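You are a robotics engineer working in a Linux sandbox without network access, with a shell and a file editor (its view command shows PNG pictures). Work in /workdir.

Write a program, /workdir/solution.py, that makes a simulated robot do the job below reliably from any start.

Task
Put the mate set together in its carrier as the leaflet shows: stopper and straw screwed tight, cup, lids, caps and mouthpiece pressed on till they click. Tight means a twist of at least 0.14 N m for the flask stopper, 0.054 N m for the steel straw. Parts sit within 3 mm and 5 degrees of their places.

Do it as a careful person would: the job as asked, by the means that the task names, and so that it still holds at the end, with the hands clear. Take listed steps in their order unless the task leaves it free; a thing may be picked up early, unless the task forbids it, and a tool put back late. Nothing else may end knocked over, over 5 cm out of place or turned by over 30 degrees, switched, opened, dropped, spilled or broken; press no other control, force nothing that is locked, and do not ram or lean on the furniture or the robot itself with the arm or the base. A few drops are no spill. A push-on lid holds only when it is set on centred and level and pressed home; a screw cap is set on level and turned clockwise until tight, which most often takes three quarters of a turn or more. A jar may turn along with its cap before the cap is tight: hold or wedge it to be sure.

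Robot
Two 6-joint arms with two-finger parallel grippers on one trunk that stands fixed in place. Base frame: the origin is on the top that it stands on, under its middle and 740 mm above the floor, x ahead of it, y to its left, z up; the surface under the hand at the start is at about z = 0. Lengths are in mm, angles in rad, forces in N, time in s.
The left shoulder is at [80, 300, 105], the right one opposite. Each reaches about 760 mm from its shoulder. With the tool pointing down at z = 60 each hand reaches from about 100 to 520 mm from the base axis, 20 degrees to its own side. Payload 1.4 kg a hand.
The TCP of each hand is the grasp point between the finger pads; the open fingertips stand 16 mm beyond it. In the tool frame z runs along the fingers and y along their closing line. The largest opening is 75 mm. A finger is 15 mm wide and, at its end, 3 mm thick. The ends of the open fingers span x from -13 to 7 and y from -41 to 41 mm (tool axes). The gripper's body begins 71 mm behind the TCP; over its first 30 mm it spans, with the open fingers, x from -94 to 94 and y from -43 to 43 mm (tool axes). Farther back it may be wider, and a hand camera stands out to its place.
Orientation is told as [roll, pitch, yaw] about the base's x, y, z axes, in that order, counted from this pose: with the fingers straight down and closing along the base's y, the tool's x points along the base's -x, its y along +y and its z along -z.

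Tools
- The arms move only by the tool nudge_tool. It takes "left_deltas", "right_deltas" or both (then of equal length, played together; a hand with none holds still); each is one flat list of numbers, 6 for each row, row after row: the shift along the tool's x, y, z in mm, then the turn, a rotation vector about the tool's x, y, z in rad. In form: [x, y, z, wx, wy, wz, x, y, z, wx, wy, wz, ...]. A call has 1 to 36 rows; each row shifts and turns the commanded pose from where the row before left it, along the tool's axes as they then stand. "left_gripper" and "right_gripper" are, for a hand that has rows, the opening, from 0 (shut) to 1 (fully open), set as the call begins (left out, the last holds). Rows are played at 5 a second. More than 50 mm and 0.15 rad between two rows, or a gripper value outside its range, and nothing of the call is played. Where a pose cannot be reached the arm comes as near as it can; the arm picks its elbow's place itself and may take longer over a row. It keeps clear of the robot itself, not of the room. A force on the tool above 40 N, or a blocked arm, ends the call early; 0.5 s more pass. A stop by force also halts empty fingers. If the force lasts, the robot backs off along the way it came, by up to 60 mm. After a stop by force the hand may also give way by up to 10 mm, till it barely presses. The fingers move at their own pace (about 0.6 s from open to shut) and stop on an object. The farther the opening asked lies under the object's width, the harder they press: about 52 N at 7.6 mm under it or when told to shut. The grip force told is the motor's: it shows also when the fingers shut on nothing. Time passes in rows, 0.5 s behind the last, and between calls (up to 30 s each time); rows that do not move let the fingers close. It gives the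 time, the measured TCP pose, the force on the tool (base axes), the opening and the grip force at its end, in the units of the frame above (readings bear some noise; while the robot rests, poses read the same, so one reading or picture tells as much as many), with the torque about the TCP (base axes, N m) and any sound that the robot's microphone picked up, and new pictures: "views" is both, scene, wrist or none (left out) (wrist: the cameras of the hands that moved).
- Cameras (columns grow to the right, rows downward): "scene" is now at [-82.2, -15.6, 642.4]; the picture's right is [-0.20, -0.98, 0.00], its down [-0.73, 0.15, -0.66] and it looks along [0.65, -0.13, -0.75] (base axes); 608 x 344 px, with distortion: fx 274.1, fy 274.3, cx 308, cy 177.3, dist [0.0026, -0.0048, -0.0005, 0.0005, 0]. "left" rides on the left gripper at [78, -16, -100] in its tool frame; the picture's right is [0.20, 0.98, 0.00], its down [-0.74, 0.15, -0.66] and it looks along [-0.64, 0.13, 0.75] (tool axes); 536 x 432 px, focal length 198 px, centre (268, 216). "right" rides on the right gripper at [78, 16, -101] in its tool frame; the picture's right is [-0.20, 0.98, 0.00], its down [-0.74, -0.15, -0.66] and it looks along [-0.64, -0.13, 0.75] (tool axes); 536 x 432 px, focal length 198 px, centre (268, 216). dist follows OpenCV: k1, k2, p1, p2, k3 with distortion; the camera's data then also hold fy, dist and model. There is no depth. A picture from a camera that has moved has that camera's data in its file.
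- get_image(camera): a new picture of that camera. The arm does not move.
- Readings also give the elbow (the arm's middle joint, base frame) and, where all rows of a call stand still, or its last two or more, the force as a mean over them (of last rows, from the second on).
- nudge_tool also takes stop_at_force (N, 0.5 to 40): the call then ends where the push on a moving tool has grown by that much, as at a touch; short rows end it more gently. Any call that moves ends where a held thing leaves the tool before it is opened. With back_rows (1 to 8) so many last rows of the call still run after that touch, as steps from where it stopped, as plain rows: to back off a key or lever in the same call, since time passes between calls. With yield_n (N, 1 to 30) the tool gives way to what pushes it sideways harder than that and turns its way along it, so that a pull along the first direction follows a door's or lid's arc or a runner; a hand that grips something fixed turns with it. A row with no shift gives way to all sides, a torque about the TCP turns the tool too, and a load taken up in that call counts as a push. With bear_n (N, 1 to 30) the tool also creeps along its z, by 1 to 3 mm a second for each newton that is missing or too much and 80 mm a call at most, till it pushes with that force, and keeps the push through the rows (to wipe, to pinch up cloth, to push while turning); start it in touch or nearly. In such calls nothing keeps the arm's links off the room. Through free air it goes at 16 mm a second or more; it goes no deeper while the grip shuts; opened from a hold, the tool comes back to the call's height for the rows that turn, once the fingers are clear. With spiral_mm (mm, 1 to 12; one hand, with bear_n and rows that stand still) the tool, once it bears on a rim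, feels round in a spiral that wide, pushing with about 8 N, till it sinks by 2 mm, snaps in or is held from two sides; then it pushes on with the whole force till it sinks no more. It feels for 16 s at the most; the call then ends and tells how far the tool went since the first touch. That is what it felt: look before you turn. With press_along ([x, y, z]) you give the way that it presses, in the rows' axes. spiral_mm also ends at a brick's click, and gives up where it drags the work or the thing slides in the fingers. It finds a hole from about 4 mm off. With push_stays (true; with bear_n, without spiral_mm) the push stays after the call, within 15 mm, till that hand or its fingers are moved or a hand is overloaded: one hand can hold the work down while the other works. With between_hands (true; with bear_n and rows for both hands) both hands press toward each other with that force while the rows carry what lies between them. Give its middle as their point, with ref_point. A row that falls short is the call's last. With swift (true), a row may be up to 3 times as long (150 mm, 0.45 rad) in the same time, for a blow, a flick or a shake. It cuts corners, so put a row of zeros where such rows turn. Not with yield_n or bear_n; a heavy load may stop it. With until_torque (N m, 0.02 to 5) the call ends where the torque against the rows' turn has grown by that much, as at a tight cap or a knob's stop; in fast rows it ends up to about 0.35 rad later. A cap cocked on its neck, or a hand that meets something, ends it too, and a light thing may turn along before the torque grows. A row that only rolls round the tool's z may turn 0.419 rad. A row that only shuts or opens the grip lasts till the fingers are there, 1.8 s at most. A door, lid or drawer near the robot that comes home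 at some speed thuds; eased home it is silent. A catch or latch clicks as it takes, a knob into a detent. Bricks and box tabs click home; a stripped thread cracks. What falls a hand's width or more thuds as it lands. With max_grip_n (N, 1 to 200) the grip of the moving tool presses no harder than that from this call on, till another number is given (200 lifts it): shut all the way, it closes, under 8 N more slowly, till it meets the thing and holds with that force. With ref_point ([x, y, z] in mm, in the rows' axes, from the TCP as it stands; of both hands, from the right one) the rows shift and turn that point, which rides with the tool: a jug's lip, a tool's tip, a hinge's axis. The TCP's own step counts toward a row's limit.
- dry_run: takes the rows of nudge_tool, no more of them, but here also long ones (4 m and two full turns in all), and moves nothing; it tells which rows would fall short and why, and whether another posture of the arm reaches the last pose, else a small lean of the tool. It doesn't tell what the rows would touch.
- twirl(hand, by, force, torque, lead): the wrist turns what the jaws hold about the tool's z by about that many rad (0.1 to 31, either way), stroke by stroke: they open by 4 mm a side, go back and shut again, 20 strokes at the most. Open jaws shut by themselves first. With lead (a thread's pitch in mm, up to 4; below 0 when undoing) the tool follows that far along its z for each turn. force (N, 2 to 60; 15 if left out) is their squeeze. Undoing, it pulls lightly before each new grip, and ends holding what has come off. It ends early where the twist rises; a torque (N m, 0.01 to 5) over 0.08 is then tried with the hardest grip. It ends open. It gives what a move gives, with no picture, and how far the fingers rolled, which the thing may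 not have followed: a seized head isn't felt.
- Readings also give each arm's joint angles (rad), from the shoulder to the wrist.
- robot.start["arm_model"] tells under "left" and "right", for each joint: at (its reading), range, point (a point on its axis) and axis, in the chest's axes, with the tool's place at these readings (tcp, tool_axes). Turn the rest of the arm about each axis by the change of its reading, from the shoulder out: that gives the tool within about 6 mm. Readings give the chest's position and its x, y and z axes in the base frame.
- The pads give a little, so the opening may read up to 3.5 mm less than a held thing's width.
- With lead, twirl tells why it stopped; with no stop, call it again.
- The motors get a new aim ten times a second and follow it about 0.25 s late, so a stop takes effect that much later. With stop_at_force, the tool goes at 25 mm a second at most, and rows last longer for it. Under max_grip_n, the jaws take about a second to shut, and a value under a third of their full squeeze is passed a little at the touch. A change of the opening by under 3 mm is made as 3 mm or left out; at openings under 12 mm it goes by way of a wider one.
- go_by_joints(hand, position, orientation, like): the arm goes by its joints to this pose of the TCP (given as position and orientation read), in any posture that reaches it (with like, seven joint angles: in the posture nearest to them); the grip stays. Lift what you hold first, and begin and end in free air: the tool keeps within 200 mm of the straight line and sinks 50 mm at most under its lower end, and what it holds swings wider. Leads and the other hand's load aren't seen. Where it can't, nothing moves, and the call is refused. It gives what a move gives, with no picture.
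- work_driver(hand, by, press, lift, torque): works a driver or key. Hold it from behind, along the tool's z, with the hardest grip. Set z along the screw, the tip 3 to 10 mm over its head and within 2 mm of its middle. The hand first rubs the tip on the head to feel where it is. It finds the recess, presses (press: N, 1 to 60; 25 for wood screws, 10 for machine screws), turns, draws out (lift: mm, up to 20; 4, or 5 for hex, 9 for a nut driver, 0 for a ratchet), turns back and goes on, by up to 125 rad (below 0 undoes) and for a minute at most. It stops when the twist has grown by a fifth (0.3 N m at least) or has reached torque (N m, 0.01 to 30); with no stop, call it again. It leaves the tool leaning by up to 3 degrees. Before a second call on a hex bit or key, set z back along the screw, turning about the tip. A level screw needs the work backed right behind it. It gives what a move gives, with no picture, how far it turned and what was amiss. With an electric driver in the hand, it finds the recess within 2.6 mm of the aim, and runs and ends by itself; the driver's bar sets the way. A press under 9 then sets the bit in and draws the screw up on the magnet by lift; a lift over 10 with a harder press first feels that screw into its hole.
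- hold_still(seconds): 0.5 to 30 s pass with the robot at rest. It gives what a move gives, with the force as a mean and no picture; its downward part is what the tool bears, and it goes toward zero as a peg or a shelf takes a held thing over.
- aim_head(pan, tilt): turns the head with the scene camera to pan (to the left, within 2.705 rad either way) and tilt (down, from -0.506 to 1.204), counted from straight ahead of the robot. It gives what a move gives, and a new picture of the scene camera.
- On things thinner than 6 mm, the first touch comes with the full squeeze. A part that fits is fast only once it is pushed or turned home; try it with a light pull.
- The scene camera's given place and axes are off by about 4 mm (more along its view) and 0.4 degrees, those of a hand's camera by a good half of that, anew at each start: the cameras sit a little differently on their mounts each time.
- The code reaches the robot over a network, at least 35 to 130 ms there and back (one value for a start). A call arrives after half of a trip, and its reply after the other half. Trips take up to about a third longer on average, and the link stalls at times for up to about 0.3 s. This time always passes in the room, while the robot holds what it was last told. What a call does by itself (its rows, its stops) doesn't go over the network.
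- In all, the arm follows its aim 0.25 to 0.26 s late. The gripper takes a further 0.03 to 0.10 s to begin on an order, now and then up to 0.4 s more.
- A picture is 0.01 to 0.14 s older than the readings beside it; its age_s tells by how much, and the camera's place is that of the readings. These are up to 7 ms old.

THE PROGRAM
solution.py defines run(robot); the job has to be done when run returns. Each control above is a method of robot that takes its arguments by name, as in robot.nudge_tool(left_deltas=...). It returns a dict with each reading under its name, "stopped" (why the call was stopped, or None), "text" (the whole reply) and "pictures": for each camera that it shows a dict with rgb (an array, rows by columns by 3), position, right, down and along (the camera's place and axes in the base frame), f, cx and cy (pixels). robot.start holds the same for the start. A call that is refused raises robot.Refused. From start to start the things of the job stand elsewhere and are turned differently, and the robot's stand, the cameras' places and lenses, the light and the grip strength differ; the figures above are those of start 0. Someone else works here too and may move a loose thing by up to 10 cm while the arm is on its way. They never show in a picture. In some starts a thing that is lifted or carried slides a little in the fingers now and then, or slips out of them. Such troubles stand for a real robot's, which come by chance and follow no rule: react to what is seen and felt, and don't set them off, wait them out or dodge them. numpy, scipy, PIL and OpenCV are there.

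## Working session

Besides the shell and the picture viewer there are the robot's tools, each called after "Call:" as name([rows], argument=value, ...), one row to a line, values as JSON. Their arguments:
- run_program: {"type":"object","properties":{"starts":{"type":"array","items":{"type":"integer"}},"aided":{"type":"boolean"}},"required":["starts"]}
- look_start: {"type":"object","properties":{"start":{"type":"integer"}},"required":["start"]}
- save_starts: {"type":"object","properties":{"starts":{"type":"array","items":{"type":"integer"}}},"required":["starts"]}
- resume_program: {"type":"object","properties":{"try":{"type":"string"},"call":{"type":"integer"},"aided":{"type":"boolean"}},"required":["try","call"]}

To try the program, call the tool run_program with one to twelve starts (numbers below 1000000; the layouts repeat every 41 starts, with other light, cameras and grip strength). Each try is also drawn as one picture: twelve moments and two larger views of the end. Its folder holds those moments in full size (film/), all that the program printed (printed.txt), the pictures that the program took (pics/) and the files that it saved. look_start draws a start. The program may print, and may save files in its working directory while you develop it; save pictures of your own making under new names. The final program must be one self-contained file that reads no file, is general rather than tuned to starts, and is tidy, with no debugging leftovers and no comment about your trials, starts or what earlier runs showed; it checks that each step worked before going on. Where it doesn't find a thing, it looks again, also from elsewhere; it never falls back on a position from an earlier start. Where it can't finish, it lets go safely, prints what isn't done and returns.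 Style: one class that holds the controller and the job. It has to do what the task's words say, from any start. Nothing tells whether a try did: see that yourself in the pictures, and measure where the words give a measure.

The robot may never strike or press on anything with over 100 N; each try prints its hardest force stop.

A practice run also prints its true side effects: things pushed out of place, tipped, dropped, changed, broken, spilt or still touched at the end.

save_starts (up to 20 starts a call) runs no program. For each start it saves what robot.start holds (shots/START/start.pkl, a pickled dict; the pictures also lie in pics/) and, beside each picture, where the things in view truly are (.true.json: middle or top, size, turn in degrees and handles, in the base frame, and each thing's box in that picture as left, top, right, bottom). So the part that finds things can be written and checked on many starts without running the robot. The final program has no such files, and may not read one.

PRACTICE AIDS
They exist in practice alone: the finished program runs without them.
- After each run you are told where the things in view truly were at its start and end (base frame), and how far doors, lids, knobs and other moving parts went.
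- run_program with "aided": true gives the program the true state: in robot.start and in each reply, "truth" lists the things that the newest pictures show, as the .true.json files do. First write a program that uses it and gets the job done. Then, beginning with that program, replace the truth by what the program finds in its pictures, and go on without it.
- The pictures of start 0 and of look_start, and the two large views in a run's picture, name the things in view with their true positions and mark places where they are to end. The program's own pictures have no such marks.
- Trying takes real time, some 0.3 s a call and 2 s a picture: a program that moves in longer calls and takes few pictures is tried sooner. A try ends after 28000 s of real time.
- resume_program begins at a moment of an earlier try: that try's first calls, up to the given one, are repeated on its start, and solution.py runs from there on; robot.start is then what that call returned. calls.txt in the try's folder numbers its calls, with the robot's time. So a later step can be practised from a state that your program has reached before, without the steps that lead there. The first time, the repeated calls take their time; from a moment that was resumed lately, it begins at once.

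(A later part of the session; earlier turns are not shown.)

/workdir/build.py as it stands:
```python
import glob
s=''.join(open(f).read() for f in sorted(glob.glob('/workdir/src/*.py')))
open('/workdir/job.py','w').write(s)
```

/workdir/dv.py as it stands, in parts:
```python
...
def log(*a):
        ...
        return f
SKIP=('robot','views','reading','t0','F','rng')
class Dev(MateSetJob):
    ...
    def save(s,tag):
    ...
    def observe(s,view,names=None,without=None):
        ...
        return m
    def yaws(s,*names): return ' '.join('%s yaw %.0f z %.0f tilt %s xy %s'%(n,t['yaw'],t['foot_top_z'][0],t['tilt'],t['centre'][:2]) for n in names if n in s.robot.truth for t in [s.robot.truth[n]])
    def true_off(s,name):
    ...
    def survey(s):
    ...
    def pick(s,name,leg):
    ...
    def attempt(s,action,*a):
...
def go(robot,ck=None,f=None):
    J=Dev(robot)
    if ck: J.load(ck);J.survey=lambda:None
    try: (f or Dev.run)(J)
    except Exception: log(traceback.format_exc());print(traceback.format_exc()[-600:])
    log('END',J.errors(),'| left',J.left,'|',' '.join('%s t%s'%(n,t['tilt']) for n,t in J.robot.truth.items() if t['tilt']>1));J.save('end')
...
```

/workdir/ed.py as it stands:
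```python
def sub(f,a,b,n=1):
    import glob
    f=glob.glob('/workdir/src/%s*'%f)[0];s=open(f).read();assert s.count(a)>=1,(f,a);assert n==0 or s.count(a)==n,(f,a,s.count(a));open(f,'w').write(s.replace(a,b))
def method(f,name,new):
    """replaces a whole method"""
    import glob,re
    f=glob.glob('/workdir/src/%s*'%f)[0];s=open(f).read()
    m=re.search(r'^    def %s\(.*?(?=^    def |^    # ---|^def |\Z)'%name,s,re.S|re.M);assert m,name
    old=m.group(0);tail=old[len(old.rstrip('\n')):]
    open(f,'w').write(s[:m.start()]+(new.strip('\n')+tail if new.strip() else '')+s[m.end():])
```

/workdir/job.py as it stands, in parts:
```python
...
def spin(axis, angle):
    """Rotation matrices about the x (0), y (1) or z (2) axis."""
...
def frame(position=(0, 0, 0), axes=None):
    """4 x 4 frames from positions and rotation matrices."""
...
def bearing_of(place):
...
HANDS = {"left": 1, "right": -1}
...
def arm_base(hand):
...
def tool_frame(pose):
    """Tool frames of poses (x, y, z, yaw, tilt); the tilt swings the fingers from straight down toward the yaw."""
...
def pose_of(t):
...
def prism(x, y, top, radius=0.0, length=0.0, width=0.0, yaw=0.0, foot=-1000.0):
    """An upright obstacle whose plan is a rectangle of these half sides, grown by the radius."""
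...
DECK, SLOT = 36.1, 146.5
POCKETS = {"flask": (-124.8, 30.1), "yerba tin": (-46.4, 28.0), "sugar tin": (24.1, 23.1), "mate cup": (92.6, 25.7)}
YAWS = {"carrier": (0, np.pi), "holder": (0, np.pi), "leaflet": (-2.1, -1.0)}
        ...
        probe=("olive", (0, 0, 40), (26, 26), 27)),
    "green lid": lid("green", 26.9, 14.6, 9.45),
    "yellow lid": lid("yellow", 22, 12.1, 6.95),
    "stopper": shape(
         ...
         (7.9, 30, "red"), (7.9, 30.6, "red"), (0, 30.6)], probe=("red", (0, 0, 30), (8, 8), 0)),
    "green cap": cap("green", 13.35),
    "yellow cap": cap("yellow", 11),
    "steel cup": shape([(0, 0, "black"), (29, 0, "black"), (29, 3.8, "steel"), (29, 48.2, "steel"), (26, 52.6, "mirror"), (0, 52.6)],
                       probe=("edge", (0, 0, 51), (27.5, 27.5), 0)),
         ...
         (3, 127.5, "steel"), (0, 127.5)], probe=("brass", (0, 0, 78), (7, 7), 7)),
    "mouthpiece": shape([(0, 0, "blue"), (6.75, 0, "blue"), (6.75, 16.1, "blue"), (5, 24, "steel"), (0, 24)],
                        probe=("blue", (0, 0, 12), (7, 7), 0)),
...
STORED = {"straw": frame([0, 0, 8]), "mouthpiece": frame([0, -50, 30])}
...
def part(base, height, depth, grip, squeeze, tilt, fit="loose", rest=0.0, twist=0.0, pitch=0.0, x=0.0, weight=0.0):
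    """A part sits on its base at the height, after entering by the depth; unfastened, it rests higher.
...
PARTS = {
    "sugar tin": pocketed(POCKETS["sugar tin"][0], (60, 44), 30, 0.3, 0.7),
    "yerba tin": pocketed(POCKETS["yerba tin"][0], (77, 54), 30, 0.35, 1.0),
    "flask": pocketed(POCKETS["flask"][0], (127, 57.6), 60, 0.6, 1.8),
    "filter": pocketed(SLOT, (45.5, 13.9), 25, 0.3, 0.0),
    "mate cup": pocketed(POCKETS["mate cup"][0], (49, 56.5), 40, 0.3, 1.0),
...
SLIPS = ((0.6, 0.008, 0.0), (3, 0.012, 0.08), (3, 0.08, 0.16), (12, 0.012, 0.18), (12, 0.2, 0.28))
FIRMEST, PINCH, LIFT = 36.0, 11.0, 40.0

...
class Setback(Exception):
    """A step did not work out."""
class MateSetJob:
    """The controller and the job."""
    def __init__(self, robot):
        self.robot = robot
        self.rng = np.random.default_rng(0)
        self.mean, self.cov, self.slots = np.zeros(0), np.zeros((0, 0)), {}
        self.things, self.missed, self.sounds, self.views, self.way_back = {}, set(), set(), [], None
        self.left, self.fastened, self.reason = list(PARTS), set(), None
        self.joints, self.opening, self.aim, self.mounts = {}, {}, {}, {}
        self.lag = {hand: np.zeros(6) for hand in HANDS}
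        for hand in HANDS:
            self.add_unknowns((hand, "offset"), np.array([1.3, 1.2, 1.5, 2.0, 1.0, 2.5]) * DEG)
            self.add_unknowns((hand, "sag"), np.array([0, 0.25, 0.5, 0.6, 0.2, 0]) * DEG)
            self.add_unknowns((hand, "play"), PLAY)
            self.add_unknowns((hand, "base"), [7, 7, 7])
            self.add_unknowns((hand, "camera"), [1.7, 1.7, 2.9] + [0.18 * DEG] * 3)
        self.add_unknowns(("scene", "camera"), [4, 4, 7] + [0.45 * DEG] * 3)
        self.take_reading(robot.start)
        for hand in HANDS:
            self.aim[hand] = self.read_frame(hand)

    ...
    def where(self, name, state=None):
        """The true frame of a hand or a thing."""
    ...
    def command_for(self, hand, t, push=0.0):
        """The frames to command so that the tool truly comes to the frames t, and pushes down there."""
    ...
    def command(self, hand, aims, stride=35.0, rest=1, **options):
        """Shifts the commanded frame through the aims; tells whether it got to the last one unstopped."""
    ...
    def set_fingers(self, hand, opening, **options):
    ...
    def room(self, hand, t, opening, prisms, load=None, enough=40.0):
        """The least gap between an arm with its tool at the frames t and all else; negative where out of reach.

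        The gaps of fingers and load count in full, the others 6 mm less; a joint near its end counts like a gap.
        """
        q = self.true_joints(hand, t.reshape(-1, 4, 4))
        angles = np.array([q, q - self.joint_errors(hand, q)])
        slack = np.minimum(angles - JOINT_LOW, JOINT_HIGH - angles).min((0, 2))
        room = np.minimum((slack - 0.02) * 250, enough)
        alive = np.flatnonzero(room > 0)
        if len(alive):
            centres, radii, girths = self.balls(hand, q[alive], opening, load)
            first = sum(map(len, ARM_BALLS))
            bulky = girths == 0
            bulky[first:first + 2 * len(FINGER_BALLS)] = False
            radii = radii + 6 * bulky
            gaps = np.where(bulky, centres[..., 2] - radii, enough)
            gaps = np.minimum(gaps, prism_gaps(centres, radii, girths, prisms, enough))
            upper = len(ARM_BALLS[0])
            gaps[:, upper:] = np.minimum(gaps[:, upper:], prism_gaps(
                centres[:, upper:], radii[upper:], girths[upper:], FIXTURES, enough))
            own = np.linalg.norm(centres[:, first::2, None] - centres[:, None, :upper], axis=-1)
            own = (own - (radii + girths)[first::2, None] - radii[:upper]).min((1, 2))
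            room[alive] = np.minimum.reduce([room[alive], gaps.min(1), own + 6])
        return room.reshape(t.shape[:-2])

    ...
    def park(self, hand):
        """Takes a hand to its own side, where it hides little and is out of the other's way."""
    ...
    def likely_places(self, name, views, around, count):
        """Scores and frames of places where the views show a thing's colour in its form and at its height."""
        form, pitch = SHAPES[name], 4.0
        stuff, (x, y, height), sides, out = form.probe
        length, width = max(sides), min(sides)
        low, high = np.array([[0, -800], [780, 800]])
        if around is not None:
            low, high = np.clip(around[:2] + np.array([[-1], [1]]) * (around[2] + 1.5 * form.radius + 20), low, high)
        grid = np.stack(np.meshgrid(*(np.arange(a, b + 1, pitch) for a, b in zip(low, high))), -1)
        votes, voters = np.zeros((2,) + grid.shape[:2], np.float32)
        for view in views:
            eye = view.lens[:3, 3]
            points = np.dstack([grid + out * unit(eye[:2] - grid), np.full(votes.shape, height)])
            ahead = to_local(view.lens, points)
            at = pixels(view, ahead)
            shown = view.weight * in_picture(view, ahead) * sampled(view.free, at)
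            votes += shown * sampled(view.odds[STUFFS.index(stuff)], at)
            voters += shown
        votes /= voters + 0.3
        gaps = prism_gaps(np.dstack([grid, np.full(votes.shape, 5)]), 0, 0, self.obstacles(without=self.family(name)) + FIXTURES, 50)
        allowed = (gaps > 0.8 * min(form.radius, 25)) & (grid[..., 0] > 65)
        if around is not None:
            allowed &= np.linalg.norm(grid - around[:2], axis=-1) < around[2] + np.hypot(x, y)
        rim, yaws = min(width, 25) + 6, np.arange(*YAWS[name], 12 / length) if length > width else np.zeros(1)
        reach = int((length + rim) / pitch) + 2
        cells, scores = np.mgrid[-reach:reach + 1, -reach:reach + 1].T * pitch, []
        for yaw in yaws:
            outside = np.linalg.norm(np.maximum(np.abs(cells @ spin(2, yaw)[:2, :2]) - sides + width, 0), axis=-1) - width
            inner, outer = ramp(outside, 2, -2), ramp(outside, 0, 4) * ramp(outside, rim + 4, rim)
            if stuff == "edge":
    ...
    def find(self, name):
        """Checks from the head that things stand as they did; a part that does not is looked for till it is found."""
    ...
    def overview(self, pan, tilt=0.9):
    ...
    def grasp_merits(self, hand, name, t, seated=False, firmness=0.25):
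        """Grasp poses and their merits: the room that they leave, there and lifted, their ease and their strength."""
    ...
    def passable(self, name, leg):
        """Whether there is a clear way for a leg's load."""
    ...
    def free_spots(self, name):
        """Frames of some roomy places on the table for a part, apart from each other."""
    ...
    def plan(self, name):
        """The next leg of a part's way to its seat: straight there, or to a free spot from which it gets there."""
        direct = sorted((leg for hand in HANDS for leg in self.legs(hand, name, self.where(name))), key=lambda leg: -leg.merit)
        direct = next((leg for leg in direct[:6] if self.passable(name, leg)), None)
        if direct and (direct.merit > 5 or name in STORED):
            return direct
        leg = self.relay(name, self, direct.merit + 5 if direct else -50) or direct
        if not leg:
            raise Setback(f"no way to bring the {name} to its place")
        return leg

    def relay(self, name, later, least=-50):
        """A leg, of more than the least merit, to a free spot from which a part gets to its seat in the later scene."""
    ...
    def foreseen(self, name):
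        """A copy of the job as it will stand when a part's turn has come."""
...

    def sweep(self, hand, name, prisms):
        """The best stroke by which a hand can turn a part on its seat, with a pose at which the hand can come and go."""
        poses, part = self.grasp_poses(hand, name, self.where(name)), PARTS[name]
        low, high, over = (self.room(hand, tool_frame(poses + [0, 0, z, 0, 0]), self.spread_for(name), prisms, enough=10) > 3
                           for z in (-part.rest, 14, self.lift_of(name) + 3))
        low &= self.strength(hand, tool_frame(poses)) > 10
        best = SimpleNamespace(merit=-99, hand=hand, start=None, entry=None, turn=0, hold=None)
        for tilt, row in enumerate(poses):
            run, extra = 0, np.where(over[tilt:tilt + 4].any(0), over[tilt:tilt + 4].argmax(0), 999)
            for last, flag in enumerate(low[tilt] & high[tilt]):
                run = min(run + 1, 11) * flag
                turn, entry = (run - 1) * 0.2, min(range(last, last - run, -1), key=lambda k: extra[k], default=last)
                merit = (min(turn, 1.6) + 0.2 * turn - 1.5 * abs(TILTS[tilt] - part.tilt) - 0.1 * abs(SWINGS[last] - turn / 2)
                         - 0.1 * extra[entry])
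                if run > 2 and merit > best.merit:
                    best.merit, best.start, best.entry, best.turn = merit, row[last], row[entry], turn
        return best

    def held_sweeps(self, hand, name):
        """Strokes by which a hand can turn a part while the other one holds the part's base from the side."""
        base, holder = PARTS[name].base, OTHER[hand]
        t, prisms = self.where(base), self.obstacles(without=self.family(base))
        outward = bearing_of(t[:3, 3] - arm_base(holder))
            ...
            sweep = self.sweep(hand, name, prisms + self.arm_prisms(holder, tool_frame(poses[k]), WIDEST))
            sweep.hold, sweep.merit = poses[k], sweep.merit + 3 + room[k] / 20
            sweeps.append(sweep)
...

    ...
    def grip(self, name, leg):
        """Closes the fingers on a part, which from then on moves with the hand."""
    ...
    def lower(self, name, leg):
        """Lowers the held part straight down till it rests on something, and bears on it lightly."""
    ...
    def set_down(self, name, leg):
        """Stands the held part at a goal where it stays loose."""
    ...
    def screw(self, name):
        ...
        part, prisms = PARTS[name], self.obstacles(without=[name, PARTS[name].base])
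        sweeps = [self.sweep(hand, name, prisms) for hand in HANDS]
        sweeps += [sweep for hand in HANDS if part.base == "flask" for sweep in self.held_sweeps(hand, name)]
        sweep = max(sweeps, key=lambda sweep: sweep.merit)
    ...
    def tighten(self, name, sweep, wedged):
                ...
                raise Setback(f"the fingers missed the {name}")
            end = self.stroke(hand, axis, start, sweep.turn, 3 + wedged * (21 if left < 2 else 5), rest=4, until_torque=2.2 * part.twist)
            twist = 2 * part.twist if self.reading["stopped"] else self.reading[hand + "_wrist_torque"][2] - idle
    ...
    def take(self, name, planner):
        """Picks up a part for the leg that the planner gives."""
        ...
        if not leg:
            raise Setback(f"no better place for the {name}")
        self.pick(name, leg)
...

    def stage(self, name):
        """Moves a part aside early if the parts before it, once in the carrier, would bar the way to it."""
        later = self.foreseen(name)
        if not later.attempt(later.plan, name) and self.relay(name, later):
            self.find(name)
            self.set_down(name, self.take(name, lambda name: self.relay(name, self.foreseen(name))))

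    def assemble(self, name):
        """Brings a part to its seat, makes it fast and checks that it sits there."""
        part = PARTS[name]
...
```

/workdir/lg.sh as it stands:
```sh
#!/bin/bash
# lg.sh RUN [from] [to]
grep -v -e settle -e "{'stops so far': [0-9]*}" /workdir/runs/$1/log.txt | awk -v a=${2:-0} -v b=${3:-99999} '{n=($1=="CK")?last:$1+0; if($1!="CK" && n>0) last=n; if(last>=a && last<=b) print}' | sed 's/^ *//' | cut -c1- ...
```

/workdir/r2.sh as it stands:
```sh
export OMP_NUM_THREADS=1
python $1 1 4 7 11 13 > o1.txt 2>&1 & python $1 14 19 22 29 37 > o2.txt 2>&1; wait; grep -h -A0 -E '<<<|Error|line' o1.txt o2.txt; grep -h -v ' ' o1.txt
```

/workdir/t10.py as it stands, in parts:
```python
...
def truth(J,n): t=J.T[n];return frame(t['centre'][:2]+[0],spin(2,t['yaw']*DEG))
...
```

```bash
cd /workdir && python /tmp/t.py; W=120 ./lg.sh 028_start12 380 660 | grep -E "stroke|SETB" | awk 'NR%4==0' | head -14
```

```text
655 [ 180.36 -348.19  187.72] [ 212.39 -229.49] 1.3098089350291011
left
[[ 0  0  0  0  0  0  0  0  0  0  0  0  0  0  0  0  0  0  0]
 [ 0  0  0  0  0  0  0  0  0  0  0  0  0  0  0  0  0  0  0]
 [ 0  0  0  0  0  0  0  0  0  0  0  0  0  0  0  0  0  0  0]
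 [ 0  0  0  0  0  0  0  0  0  0  0  0  0  0  0  0  0  0  0]
 [ 0  0  0  0  0  0  0  0  0  0  0  0  0  0  0  0  0  0  0]
 [ 0  0  0  0  0  0  0  0  0  0  0  0  0  0  0  0  0  0  0]
 [ 0  0  0  0  0  0  0  0  0  0  0  0  0  0  0  0  0  0  0]
 [ 0  0  0  0  0  0  0  0  0  0  0  0  0  0  0  0  0  0  0]
 [ 0  0  0  0  0  0  0 56 58 58 58  0  0  0  0  0  0  0  0]
 [ 0  0  0  0  0  0 66 68 67 66 66  0  0  0  0  0  0  0  0]]
-0.2600000000000002 [ 176.44 -337.89  214.16   -1.19    1.3 ] 0.8 []
right
[[ 0  0  0  0  0  0  0  0  0  0  0  0  0  0  0  0  0  0  0]
 [ 0  0  0  0  0  0  0  0  0  0  0  0  0  0  0  0  0  0  0]
 [ 0  0  0  0  0  0  0  0  8 11 10  0  0  0  0  0  0  0  0]
 [ 0  0  0  0  0  0  0  0 11 14 12  0  0  0  0  0  0  0  0]
 [ 0  0  0  0  0  0  0  0 11 16 14  0  0  0  0  0  0  0  0]
 [ 0  0  0  0  0  0  0  0  6 18 12  0  0  0  0  0  0  0  0]
 [ 0  0  0  0  0  0  0  0  0 19  0  0  0  0  0  0  0  0  0]
 [ 0  0  0  0  0  0  0  0  0  0  0  0  0  0  0  0  0  0  0]
 [ 0  0  0  0  0  0  0  0  0  0  0  0  0  0  0  0  0  0  0]
 [ 0  0  0  0  0  0  0  0  0  0  0  0  0  0  0  0  0  0  0]]
0.17999999999999988 [ 173.44 -346.44  219.63   -0.18    0.7 ] 0.4 [np.float64(-95.7), np.float64(-95.4), np.float64(-95.5), np.float64(-95.8)]
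440 stroke 0.4 push 8 F[ 0. -2.  5.] T[ 0.09 -0.13  0.08] op 37.0 g 34 z 226.3
461 stroke 0.4 push 8 F[-1. -2.  7.] T[-0.02 -0.03  0.11] op 37.0 g 34 z 225.1
482 stroke 0.4 push 8 F[ 1. -2.  6.] T[ 0.01 -0.09  0.11] op 37.0 g 34 z 222.8
504 stroke 0.4 push 8 F[-1. -0.  7.] T[ 0.03 -0.01  0.05] op 37.0 g 34 z 222.1
525 stroke 0.4 push 8 F[-1. -2.  6.] T[ 0.02 -0.06  0.08] op 37.0 g 34 z 220.7
546 stroke 0.4 push 8 F[ 2. -2.  6.] T[ 0.01 -0.11  0.02] op 37.0 g 32 z 219.6
568 stroke 0.4 push 8 F[-0. -3.  6.] T[0.04 0.   0.08] op 37.0 g 34 z 218.5
589 stroke 0.4 push 8 F[ 1. -3.  6.] T[ 0.02 -0.1   0.07] op 37.0 g 32 z 217.2
610 stroke 0.4 push 8 F[ 1. -2.  7.] T[ 0.01 -0.06  0.05] op 36.7 g 32 z 216.6
632 stroke 0.4 push 8 F[-0. -2.  6.] T[0.02 0.   0.06] op 36.5 g 31 z 216.1
652 SETBACK stopper : the fingers missed the stopper | leaflet:6 | missed set()
```

```bash
cd /workdir
cat > /tmp/e.py <<'EOF'
from ed import *
sub('55','''    def sweep(self, hand, name, prisms):
        """The best stroke by which a hand can turn a part on its seat, with a pose at which the hand can come and go."""''','''    def sweep(self, hand, name, prisms, push=10):
        """The best stroke by which a hand that can push so hard turns a part, and a pose at which it can come and go."""''')
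sub('55','''tool_frame(poses)) > 10
        best = SimpleNamespace(merit=-99, hand=hand, start=None, entry=None, turn=0, hold=None)''','''tool_frame(poses)) > push
        best = SimpleNamespace(merit=-99, hand=hand, start=None, entry=None, turn=0, hold=None, push=push)''')
sub('55','''- 0.1 * extra[entry])''','''- 0.1 * extra[entry] + 0.14 * (push - 10))''')
sub('55','''sweep.hold, sweep.merit = poses[k], sweep.merit + 3 + room[k] / 20''','''sweep.hold, sweep.merit = poses[k], sweep.merit + 5 + room[k] / 20''')
sub('60','''        sweeps = [self.sweep(hand, name, prisms) for hand in HANDS]
''','''        sweeps = [self.sweep(hand, name, prisms, push) for hand in HANDS for push in ((10, 16, 22) if part.base == "flask" else (10,))]
''')
sub('60','3 + wedged * (21 if left < 2 else 5)','(sweep.push if left < 2 else 8) if wedged else 3')
sub('55','''        direct = next((leg for leg in direct[:6] if self.passable(name, leg)), None)
        if direct and (direct.merit > 5 or name in STORED):
            return direct
        leg = self.relay(name, self, direct.merit + 5 if direct else -50) or direct
        if not leg:
            raise Setback(f"no way to bring the {name} to its place")
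        return leg''','''        direct = next((leg for leg in direct[:6] if self.passable(name, leg)), None)
        if direct and (direct.merit > 5 or name in STORED):
            return direct
        return self.relay(name, self, direct.merit + 5 if direct else -50) or direct''')
sub('80','no better place for the {name}','no way to bring the {name} to its place')
method('80','stage','''    def stage(self, name):
        """Moves a part aside early if the parts before it, once in the carrier, would bar the way to it."""
        later = self.foreseen(name)
        leg = later.plan(name)
        least = leg.merit + 5 if leg else -50
        if least < 10 and self.relay(name, later, least):
            self.find(name)
            self.set_down(name, self.take(name, lambda name: self.relay(name, self.foreseen(name), least - 3)))
''')
sub('40','room = np.minimum((slack - 0.02) * 250, enough)','room = np.minimum(slack * 250 + 1 - self.caution, enough)')
sub('40','radii = radii + 6 * bulky','radii = radii + self.caution * bulky')
sub('40','own + 6])','own + self.caution])')
sub('40','The gaps of fingers and load count in full, the others 6 mm less;','The gaps of fingers and load count in full, the others less the caution;')
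sub('30','self.left, self.fastened, self.reason = list(PARTS), set(), None','self.left, self.fastened, self.reason, self.caution = list(PARTS), set(), None, CAUTION')
sub('22','FIRMEST, PINCH, LIFT = 36.0, 11.0, 40.0','FIRMEST, PINCH, LIFT, CAUTION = 36.0, 11.0, 40.0, 6.0')
sub('50','[[0, -800], [780, 800]]','[[0, -880], [780, 880]]')
sub('50','''& (grid[..., 0] > 65)
''','''& (grid[..., 0] > 65) & (np.hypot(grid[..., 0] - 60, np.abs(grid[..., 1]) - 300) < 730)
''')
EOF
python /tmp/e.py; python build.py; cat > /tmp/t.py <<'EOF'
from vz import *
J=MateSetJob(Rb)
T=np.arange(-1.2,1.65,.1)
for z in (10,45,83):
  print('pinch z',z)
  for r in (180,260,340,420,500,580):
    o=[]
    for sw in (0,.5,1,1.4,1.8,2.2):
        p=np.c_[np.tile([60+r,300,z,sw],(len(T),1)),T];p[:,:3]-=PINCH*tool_frame(p)[:,:3,2]
        g=T[J.room('left',tool_frame(p),30,[],enough=10)>3]
        o.append('%4.1f..%4.1f'%(g[0],g[-1]) if len(g) else '    --    ')
    print(r,' | '.join(o))
EOF
python /tmp/t.py
```

```text
pinch z 10
180 -0.7.. 0.0 | -0.7.. 0.7 | -0.7.. 0.8 | -0.7.. 0.7 | -0.7.. 0.4 | -0.7.. 0.0
260 -0.5.. 0.8 | -0.6.. 0.8 | -0.7.. 0.8 | -0.7.. 0.8 | -0.7.. 0.5 | -0.7..-0.1
340 -0.3.. 0.8 | -0.4.. 0.8 | -0.6.. 0.8 | -0.7.. 0.8 | -0.7.. 0.5 | -0.7..-0.2
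420 -0.1.. 0.8 | -0.1.. 0.8 | -0.3.. 0.8 | -0.7.. 0.8 | -0.7.. 0.6 | -0.7..-0.3
500  0.2.. 0.8 |  0.2.. 0.8 |  0.2.. 0.8 |  0.1.. 0.8 | -0.7.. 0.1 | -0.7..-0.5
580  0.5.. 0.8 |  0.5.. 0.8 |  0.7.. 0.8 |     --     |     --     |     --    
pinch z 45
180 -0.6.. 0.0 | -0.7.. 0.9 | -0.9.. 1.0 | -1.0.. 0.7 | -1.0.. 0.4 | -1.0.. 0.0
260 -0.4.. 1.0 | -0.5.. 1.0 | -0.7.. 1.0 | -1.0.. 0.9 | -1.0.. 0.5 | -1.0..-0.1
340 -0.2.. 1.0 | -0.3.. 1.0 | -0.4.. 1.0 | -0.8.. 1.0 | -1.0.. 0.5 | -1.0..-0.2
420  0.0.. 1.0 |  0.0.. 1.0 | -0.1.. 1.0 | -0.5.. 1.0 | -1.0.. 0.5 | -1.0..-0.3
500  0.2.. 1.0 |  0.2.. 1.0 |  0.3.. 1.0 |  0.5.. 0.9 | -1.0..-0.1 | -0.8..-0.5
580  0.5.. 1.0 |  0.6.. 1.0 |  0.8.. 1.0 |     --     |     --     |     --    
pinch z 83
180 -0.4.. 0.1 | -0.5.. 1.1 | -0.6.. 1.0 | -0.9.. 0.7 | -1.2.. 0.4 | -1.2.. 0.0
260 -0.3.. 1.2 | -0.3.. 1.3 | -0.5.. 1.3 | -0.8.. 0.9 | -1.2.. 0.5 | -1.2..-0.1
340 -0.1.. 1.3 | -0.1.. 1.3 | -0.3.. 1.3 | -0.6.. 1.0 | -1.2.. 0.5 | -1.2..-0.2
420  0.1.. 1.3 |  0.1.. 1.3 |  0.0.. 1.3 | -0.2.. 1.1 | -1.2.. 0.3 | -1.1..-0.3
500  0.3.. 1.3 |  0.3.. 1.3 |  0.4.. 1.3 |     --     | -1.1..-0.5 | -0.8..-0.5
580  0.6.. 1.3 |  0.6.. 1.3 |  0.9.. 1.3 |     --     |     --     |     --    
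```

```bash
cd /workdir && cat > solution.py <<'EOF'
import sys,os
os.environ['OMP_NUM_THREADS']='1'
sys.path.insert(0,'/workdir')
from dv import *
def f(J):
    J.survey();rng=np.random.default_rng(int(abs(J.where('carrier')[0,3]*100)));gone=[];extra=[]
    ob=J.obstacles;J.obstacles=lambda *a,**k:ob(*a,**k)+extra
    def drop(name):
        J.find(name)
        o=[(m[3:8].max(),h,p[3:8].reshape(-1,5)[np.argmax(m[3:8]+p[3:8,:,4]*8)]) for h in HANDS for p,m in [J.grasp_merits(h,name,J.where(name))]]
        m,h,p=max(o,key=lambda x:x[0])
        if m<-50: return
        spots=J.free_spots(name);J.pick(name,SimpleNamespace(hand=h,pick=p))
        for s in spots:
            z=max(PARTS[name].grip[0]+50,rng.uniform(120,190));g=np.r_[s[:2,3],z,bearing_of(s[:3,3]-arm_base(h)),p[4]]
            if np.linalg.norm((s[:3,3]-arm_base(h))[:2])>300 and J.attempt(J.travel,h,g): break
        big=SHAPES[name].height>70
        t=tool_frame(np.r_[pose_of(J.where(h))[:4],1.3])
        J.command(h,J.command_for(h,np.array([t]+[t@frame(axes=spin(2,a)) for a in([] if big else np.array([.6,1.2,1.9])*rng.choice([-1,1]))])))
        J.set_fingers(h,75);del J.things[name];J.missed.discard(name);J.command(h,[J.command_for(h,t)]);J.robot.hold_still(seconds=4);J.park(h);J.overview(0)
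        T=J.robot.truth[name];log('DROPPED',J.yaws(name));gone.append(name);extra.append(prism(*T['centre'][:2],T['foot_top_z'][1],max(SHAPES[name].height/2,25)))
    names=['mouthpiece','straw','yellow cap','green cap','stopper','steel cup','green lid','yellow lid','filter']+[['sugar tin','mate cup','flask'][rng.integers(3)]]
    for n in names:
        if not J.attempt(drop,n): J.attempt(J.recover)
    for h in HANDS: J.park(h)
    log(J.robot.n,'OVERVIEWS')
    for pan in(.45,-.45,0): J.observe(J.overview(pan))
    J.save('dropped')
    for n in gone:
        T=J.robot.truth[n];log(J.robot.n,'LOOK',n,T);J.attempt(J.look_around,n,np.r_[T['centre'][:2],20],3)
def run(robot): go(robot,None,f)
EOF
```

```text
(no output)
```

Call:
run_program(starts=[1,2,3,9], aided=true)

```text
start 1: the program crashed; ended at 113 s after 34 calls; force stops 0; side effects: none; picture: runs/030_start1/film.png
truly, at the start (base frame, mm): mate carrier middle [290.0, -52.0, 37.0], turned 178.0 degrees; red flask middle [443.0, 326.0, 93.0], turned -100.0 degrees; yerba tin middle [436.0, 413.0, 50.0], turned -22.0 degrees; sugar tin middle [413.0, -471.0, 39.0], turned 109.0 degrees; wooden mate cup middle [583.0, -323.0, 44.0], turned 77.0 degrees; straw filter middle [515.0, -51.0, 26.0], turned 78.0 degrees; flask stopper middle [363.0, 211.0, 16.0], turned 170.0 degrees; steel flask cup middle [531.0, 311.0, 27.0], turned 159.0 degrees; green pouring lid middle [232.0, 263.0, 21.0], turned -69.0 degrees; yellow pouring lid middle [278.0, -162.0, 21.0], turned -72.0 degrees; yellow spout cap middle [523.0, -211.0, 9.0], turned 69.0 degrees; steel straw middle [455.0, -323.0, 72.0], turned -88.0 degrees; blue mouthpiece middle [456.0, -373.0, 42.0], turned -88.0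 degrees; straw holder middle [455.0, -323.0, 20.0], turned 2.0 degrees; leaflet middle [667.0, -40.0, 133.0], turned -89.0 degrees
truly, at the end (base frame, mm): mate carrier middle [290.0, -52.0, 37.0], turned 178.0 degrees; red flask middle [443.0, 326.0, 93.0], turned -100.0 degrees; yerba tin middle [436.0, 413.0, 50.0], turned -22.0 degrees; sugar tin middle [413.0, -471.0, 39.0], turned 109.0 degrees; wooden mate cup middle [583.0, -323.0, 44.0], turned 77.0 degrees; straw filter middle [515.0, -51.0, 26.0], turned 78.0 degrees; flask stopper middle [363.0, 211.0, 16.0], turned 170.0 degrees; steel flask cup middle [531.0, 311.0, 27.0], turned 159.0 degrees; green pouring lid middle [232.0, 263.0, 21.0], turned -69.0 degrees; green spout cap middle [618.0, 409.0, 9.0], turned -150.0 degrees; yellow pouring lid middle [278.0, -162.0, 21.0], turned -72.0 degrees; yellow spout cap middle [523.0, -211.0, 9.0], turned 69.0 degrees; steel straw middle [455.0, -323.0, 72.0], turned -88.0 degrees; blue mouthpiece middle [456.0, -373.0, 42.0], turned -88.0 degrees; leaflet middle [667.0, -40.0, 133.0], turned -89.0 degrees; straw holder middle [455.0, -323.0, 20.0], turned 2.0 degrees
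^^^^^^
  File "/workdir/job.py", line 1290, in find
    self.observe(self.overview(0.6 * bearing_of(self.where(loose)[:2, 3])))
    ~~~~~~~~~~~~^^^^^^^^^^^^^^^^^^^^^^^^^^^^^^^^^^^^^^^^^^^^^^^^^^^^^^^^^^^
  File "/workdir/dv.py", line 38, in observe
    pickle.dump(({k:v for k,v in s.__dict__.items() if k not in SKIP},view.raw,s.robot.truth),open('s%04d_%s.pkl'%(s.robot.n,view.camera),'wb'))
    ~~~~~~~~~~~^^^^^^^^^^^^^^^^^^^^^^^^^^^^^^^^^^^^^^^^^^^^^^^^^^^^^^^^^^^^^^^^^^^^^^^^^^^^^^^^^^^^^^^^^^^^^^^^^^^^^^^^^^^^^^^^^^^^^^^^^^^^^^^^^
AttributeError: Can't get local object 'f.<locals>.<lambda>'

Traceback (most recent call last):
  File "solution.py", line 31, in run
    def run(robot): go(robot,None,f)
                    ~~^^^^^^^^^^^^^^
  File "/workdir/dv.py", line 131, in go
    log('END',J.errors(),'| left',J.left,'|',' '.join('%s t%s'%(n,t['tilt']) for n,t in J.robot.truth.items() if t['tilt']>1));J.save('end')
                                                                                                                               ~~~~~~^^^^^^^
  File "/workdir/dv.py", line 27, in save
    pickle.dump(({k:v for k,v in s.__dict__.items() if k not in SKIP},s.robot.n,s.robot.truth),open('ck_%d.pkl'%s.robot.n,'wb'));log('CK',tag,'call',s.robot.n,'%.0fs wait %.0f cpu %.0f t %.0f rss %d'%(time.time()-s.t0,s.robot.wait,time.process_time(),s.reading['t'],resource.getrusage(0).ru_maxrss/1000))
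    ~~~~~~~~~~~^^^^^^^^^^^^^^^^^^^^^^^^^^^^^^^^^^^^^^^^^^^^^^^^^^^^^^^^^^^^^^^^^^^^^^^^^^^^^^^^^^^^^^^^^^^^^^^^^^^^^^^^^^^^^^^^^
AttributeError: Can't get local object 'f.<locals>.<lambda>'

start 2: the program crashed; ended at 112 s after 34 calls; force stops 0; side effects: none; picture: runs/030_start2/film.png
truly, at the start (base frame, mm): mate carrier middle [359.0, 87.0, 37.0], turned 101.0 degrees; red flask middle [374.0, 616.0, 93.0], turned -114.0 degrees; yerba tin middle [186.0, 478.0, 50.0], turned 75.0 degrees; sugar tin middle [386.0, -353.0, 39.0], turned 52.0 degrees; wooden mate cup middle [554.0, -199.0, 44.0], turned -176.0 degrees; straw filter middle [523.0, 55.0, 26.0], turned -117.0 degrees; flask stopper middle [216.0, 382.0, 16.0], turned -63.0 degrees; steel flask cup middle [519.0, 513.0, 27.0], turned 150.0 degrees; green pouring lid middle [374.0, 417.0, 21.0], turned 155.0 degrees; green spout cap middle [509.0, 163.0, 9.0], turned 48.0 degrees; yellow pouring lid middle [290.0, -212.0, 21.0], turned 120.0 degrees; yellow spout cap middle [604.0, -263.0, 9.0], turned 150.0 degrees; steel straw middle [403.0, -193.0, 72.0], turned -83.0 degrees; blue mouthpiece middle [409.0, -243.0, 42.0], turned -83.0 degrees; straw holder middle [403.0, -193.0, 20.0], turned 7.0 degrees; leaflet middle [670.0, 147.0, 133.0], turned -91.0 degrees
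truly, at the end (base frame, mm): mate carrier middle [359.0, 87.0, 37.0], turned 101.0 degrees; red flask middle [374.0, 616.0, 93.0], turned -114.0 degrees; yerba tin middle [186.0, 478.0, 50.0], turned 75.0 degrees; sugar tin middle [386.0, -353.0, 39.0], turned 52.0 degrees; wooden mate cup middle [554.0, -199.0, 44.0], turned -176.0 degrees; straw filter middle [523.0, 55.0, 26.0], turned -117.0 degrees; green pouring lid middle [374.0, 417.0, 21.0], turned 155.0 degrees; green spout cap middle [509.0, 163.0, 9.0], turned 48.0 degrees; yellow pouring lid middle [290.0, -212.0, 21.0], turned 120.0 degrees; yellow spout cap middle [604.0, -263.0, 9.0], turned 150.0 degrees; steel straw middle [403.0, -193.0, 72.0], turned -83.0 degrees; blue mouthpiece middle [409.0, -243.0, 42.0], turned -83.0 degrees; leaflet middle [670.0, 147.0, 133.0], turned -91.0 degrees; straw holder middle [403.0, -193.0, 20.0], turned 7.0 degrees
^^^^^^
  File "/workdir/job.py", line 1290, in find
    self.observe(self.overview(0.6 * bearing_of(self.where(loose)[:2, 3])))
    ~~~~~~~~~~~~^^^^^^^^^^^^^^^^^^^^^^^^^^^^^^^^^^^^^^^^^^^^^^^^^^^^^^^^^^^
  File "/workdir/dv.py", line 38, in observe
    pickle.dump(({k:v for k,v in s.__dict__.items() if k not in SKIP},view.raw,s.robot.truth),open('s%04d_%s.pkl'%(s.robot.n,view.camera),'wb'))
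    ~~~~~~~~~~~^^^^^^^^^^^^^^^^^^^^^^^^^^^^^^^^^^^^^^^^^^^^^^^^^^^^^^^^^^^^^^^^^^^^^^^^^^^^^^^^^^^^^^^^^^^^^^^^^^^^^^^^^^^^^^^^^^^^^^^^^^^^^^^^^
AttributeError: Can't get local object 'f.<locals>.<lambda>'

Traceback (most recent call last):
  File "solution.py", line 31, in run
    def run(robot): go(robot,None,f)
                    ~~^^^^^^^^^^^^^^
  File "/workdir/dv.py", line 131, in go
    log('END',J.errors(),'| left',J.left,'|',' '.join('%s t%s'%(n,t['tilt']) for n,t in J.robot.truth.items() if t['tilt']>1));J.save('end')
                                                                                                                               ~~~~~~^^^^^^^
  File "/workdir/dv.py", line 27, in save
    pickle.dump(({k:v for k,v in s.__dict__.items() if k not in SKIP},s.robot.n,s.robot.truth),open('ck_%d.pkl'%s.robot.n,'wb'));log('CK',tag,'call',s.robot.n,'%.0fs wait %.0f cpu %.0f t %.0f rss %d'%(time.time()-s.t0,s.robot.wait,time.process_time(),s.reading['t'],resource.getrusage(0).ru_maxrss/1000))
    ~~~~~~~~~~~^^^^^^^^^^^^^^^^^^^^^^^^^^^^^^^^^^^^^^^^^^^^^^^^^^^^^^^^^^^^^^^^^^^^^^^^^^^^^^^^^^^^^^^^^^^^^^^^^^^^^^^^^^^^^^^^^
AttributeError: Can't get local object 'f.<locals>.<lambda>'

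start 3: the program crashed; ended at 112 s after 34 calls; force stops 0; side effects: none; picture: runs/030_start3/film.png
truly, at the start (base frame, mm): mate carrier middle [198.0, 5.0, 37.0], turned -101.0 degrees; red flask middle [377.0, 179.0, 93.0], turned -144.0 degrees; yerba tin middle [476.0, 186.0, 50.0], turned 151.0 degrees; sugar tin middle [607.0, -330.0, 39.0], turned -83.0 degrees; wooden mate cup middle [354.0, -86.0, 44.0], turned -97.0 degrees; straw filter middle [461.0, -186.0, 26.0], turned -174.0 degrees; flask stopper middle [469.0, -135.0, 16.0], turned -109.0 degrees; steel flask cup middle [373.0, 413.0, 27.0], turned 161.0 degrees; green pouring lid middle [547.0, 366.0, 21.0], turned 98.0 degrees; green spout cap middle [371.0, 97.0, 9.0], turned 152.0 degrees; yellow pouring lid middle [551.0, -508.0, 21.0], turned -58.0 degrees; yellow spout cap middle [421.0, -437.0, 9.0], turned 142.0 degrees; steel straw middle [361.0, -218.0, 72.0], turned -67.0 degrees; blue mouthpiece middle [380.0, -264.0, 42.0], turned -67.0 degrees; straw holder middle [361.0, -218.0, 20.0], turned 23.0 degrees; leaflet middle [663.0, 26.0, 133.0], turned -85.0 degrees
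truly, at the end (base frame, mm): mate carrier middle [198.0, 5.0, 37.0], turned -101.0 degrees; red flask middle [377.0, 179.0, 93.0], turned -144.0 degrees; yerba tin middle [476.0, 186.0, 50.0], turned 151.0 degrees; sugar tin middle [607.0, -330.0, 39.0], turned -83.0 degrees; wooden mate cup middle [354.0, -86.0, 44.0], turned -97.0 degrees; straw filter middle [461.0, -186.0, 26.0], turned -174.0 degrees; flask stopper middle [469.0, -135.0, 16.0], turned -109.0 degrees; steel flask cup middle [373.0, 413.0, 27.0], turned 161.0 degrees; green pouring lid middle [547.0, 366.0, 21.0], turned 98.0 degrees; green spout cap middle [371.0, 97.0, 9.0], turned 152.0 degrees; steel straw middle [361.0, -218.0, 72.0], turned -67.0 degrees; blue mouthpiece middle [380.0, -264.0, 42.0], turned -67.0 degrees; straw holder middle [361.0, -218.0, 20.0], turned 23.0 degrees; leaflet middle [663.0, 26.0, 133.0], turned -85.0 degrees
^^^^^^
  File "/workdir/job.py", line 1290, in find
    self.observe(self.overview(0.6 * bearing_of(self.where(loose)[:2, 3])))
    ~~~~~~~~~~~~^^^^^^^^^^^^^^^^^^^^^^^^^^^^^^^^^^^^^^^^^^^^^^^^^^^^^^^^^^^
  File "/workdir/dv.py", line 38, in observe
    pickle.dump(({k:v for k,v in s.__dict__.items() if k not in SKIP},view.raw,s.robot.truth),open('s%04d_%s.pkl'%(s.robot.n,view.camera),'wb'))
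    ~~~~~~~~~~~^^^^^^^^^^^^^^^^^^^^^^^^^^^^^^^^^^^^^^^^^^^^^^^^^^^^^^^^^^^^^^^^^^^^^^^^^^^^^^^^^^^^^^^^^^^^^^^^^^^^^^^^^^^^^^^^^^^^^^^^^^^^^^^^^
AttributeError: Can't get local object 'f.<locals>.<lambda>'

Traceback (most recent call last):
  File "solution.py", line 31, in run
    def run(robot): go(robot,None,f)
                    ~~^^^^^^^^^^^^^^
  File "/workdir/dv.py", line 131, in go
    log('END',J.errors(),'| left',J.left,'|',' '.join('%s t%s'%(n,t['tilt']) for n,t in J.robot.truth.items() if t['tilt']>1));J.save('end')
                                                                                                                               ~~~~~~^^^^^^^
  File "/workdir/dv.py", line 27, in save
    pickle.dump(({k:v for k,v in s.__dict__.items() if k not in SKIP},s.robot.n,s.robot.truth),open('ck_%d.pkl'%s.robot.n,'wb'));log('CK',tag,'call',s.robot.n,'%.0fs wait %.0f cpu %.0f t %.0f rss %d'%(time.time()-s.t0,s.robot.wait,time.process_time(),s.reading['t'],resource.getrusage(0).ru_maxrss/1000))
    ~~~~~~~~~~~^^^^^^^^^^^^^^^^^^^^^^^^^^^^^^^^^^^^^^^^^^^^^^^^^^^^^^^^^^^^^^^^^^^^^^^^^^^^^^^^^^^^^^^^^^^^^^^^^^^^^^^^^^^^^^^^^
AttributeError: Can't get local object 'f.<locals>.<lambda>'

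start 9: the program crashed; ended at 108 s after 32 calls; force stops 0; side effects: none; picture: runs/030_start9/film.png
truly, at the start (base frame, mm): mate carrier middle [279.0, -69.0, 37.0], turned 4.0 degrees; red flask middle [533.0, 65.0, 93.0], turned -115.0 degrees; yerba tin middle [408.0, 236.0, 50.0], turned -62.0 degrees; wooden mate cup middle [636.0, -511.0, 44.0], turned 38.0 degrees; straw filter middle [263.0, -274.0, 26.0], turned -156.0 degrees; flask stopper middle [371.0, -259.0, 16.0], turned -10.0 degrees; steel flask cup middle [311.0, 64.0, 27.0], turned -27.0 degrees; green pouring lid middle [196.0, 320.0, 21.0], turned 100.0 degrees; green spout cap middle [593.0, 181.0, 9.0], turned 29.0 degrees; yellow pouring lid middle [160.0, -226.0, 21.0], turned -145.0 degrees; yellow spout cap middle [393.0, -321.0, 9.0], turned -71.0 degrees; steel straw middle [365.0, -495.0, 72.0], turned -91.0 degrees; blue mouthpiece middle [364.0, -545.0, 42.0], turned -91.0 degrees; leaflet middle [615.0, -228.0, 133.0], turned -90.0 degrees; straw holder middle [365.0, -495.0, 20.0], turned -1.0 degrees
truly, at the end (base frame, mm): mate carrier middle [279.0, -69.0, 37.0], turned 4.0 degrees; red flask middle [533.0, 65.0, 93.0], turned -115.0 degrees; yerba tin middle [408.0, 236.0, 50.0], turned -62.0 degrees; sugar tin middle [252.0, -428.0, 39.0], turned 34.0 degrees; wooden mate cup middle [636.0, -511.0, 44.0], turned 38.0 degrees; straw filter middle [263.0, -274.0, 26.0], turned -156.0 degrees; flask stopper middle [371.0, -259.0, 16.0], turned -10.0 degrees; steel flask cup middle [311.0, 64.0, 27.0], turned -27.0 degrees; green pouring lid middle [196.0, 320.0, 21.0], turned 100.0 degrees; green spout cap middle [593.0, 181.0, 9.0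], turned 29.0 degrees; yellow pouring lid middle [160.0, -226.0, 21.0], turned -145.0 degrees; yellow spout cap middle [393.0, -321.0, 9.0], turned -71.0 degrees; steel straw middle [365.0, -495.0, 72.0], turned -91.0 degrees; blue mouthpiece middle [364.0, -545.0, 42.0], turned -91.0 degrees; straw holder middle [365.0, -495.0, 20.0], turned -1.0 degrees; leaflet middle [615.0, -228.0, 133.0], turned -90.0 degrees
^^^^^^
  File "/workdir/job.py", line 1290, in find
    self.observe(self.overview(0.6 * bearing_of(self.where(loose)[:2, 3])))
    ~~~~~~~~~~~~^^^^^^^^^^^^^^^^^^^^^^^^^^^^^^^^^^^^^^^^^^^^^^^^^^^^^^^^^^^
  File "/workdir/dv.py", line 38, in observe
    pickle.dump(({k:v for k,v in s.__dict__.items() if k not in SKIP},view.raw,s.robot.truth),open('s%04d_%s.pkl'%(s.robot.n,view.camera),'wb'))
    ~~~~~~~~~~~^^^^^^^^^^^^^^^^^^^^^^^^^^^^^^^^^^^^^^^^^^^^^^^^^^^^^^^^^^^^^^^^^^^^^^^^^^^^^^^^^^^^^^^^^^^^^^^^^^^^^^^^^^^^^^^^^^^^^^^^^^^^^^^^^
AttributeError: Can't get local object 'f.<locals>.<lambda>'

Traceback (most recent call last):
  File "solution.py", line 31, in run
    def run(robot): go(robot,None,f)
                    ~~^^^^^^^^^^^^^^
  File "/workdir/dv.py", line 131, in go
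    log('END',J.errors(),'| left',J.left,'|',' '.join('%s t%s'%(n,t['tilt']) for n,t in J.robot.truth.items() if t['tilt']>1));J.save('end')
                                                                                                                               ~~~~~~^^^^^^^
  File "/workdir/dv.py", line 27, in save
    pickle.dump(({k:v for k,v in s.__dict__.items() if k not in SKIP},s.robot.n,s.robot.truth),open('ck_%d.pkl'%s.robot.n,'wb'));log('CK',tag,'call',s.robot.n,'%.0fs wait %.0f cpu %.0f t %.0f rss %d'%(time.time()-s.t0,s.robot.wait,time.process_time(),s.reading['t'],resource.getrusage(0).ru_maxrss/1000))
    ~~~~~~~~~~~^^^^^^^^^^^^^^^^^^^^^^^^^^^^^^^^^^^^^^^^^^^^^^^^^^^^^^^^^^^^^^^^^^^^^^^^^^^^^^^^^^^^^^^^^^^^^^^^^^^^^^^^^^^^^^^^^
AttributeError: Can't get local object 'f.<locals>.<lambda>'
```

```bash
cd /workdir && sed -i "s/^SKIP=('robot',/SKIP=('obstacles','survey','snap','robot',/; s/print(traceback.format_exc()\[-600:\])/print(traceback.format_exc()[-250:])/" dv.py && grep -n "^SKIP" dv.py && rm -rf runs/030_*/s0*.pkl && python -c "import solution"
```

```text
21:SKIP=('obstacles','survey','snap','robot','views','reading','t0','F','rng')
```

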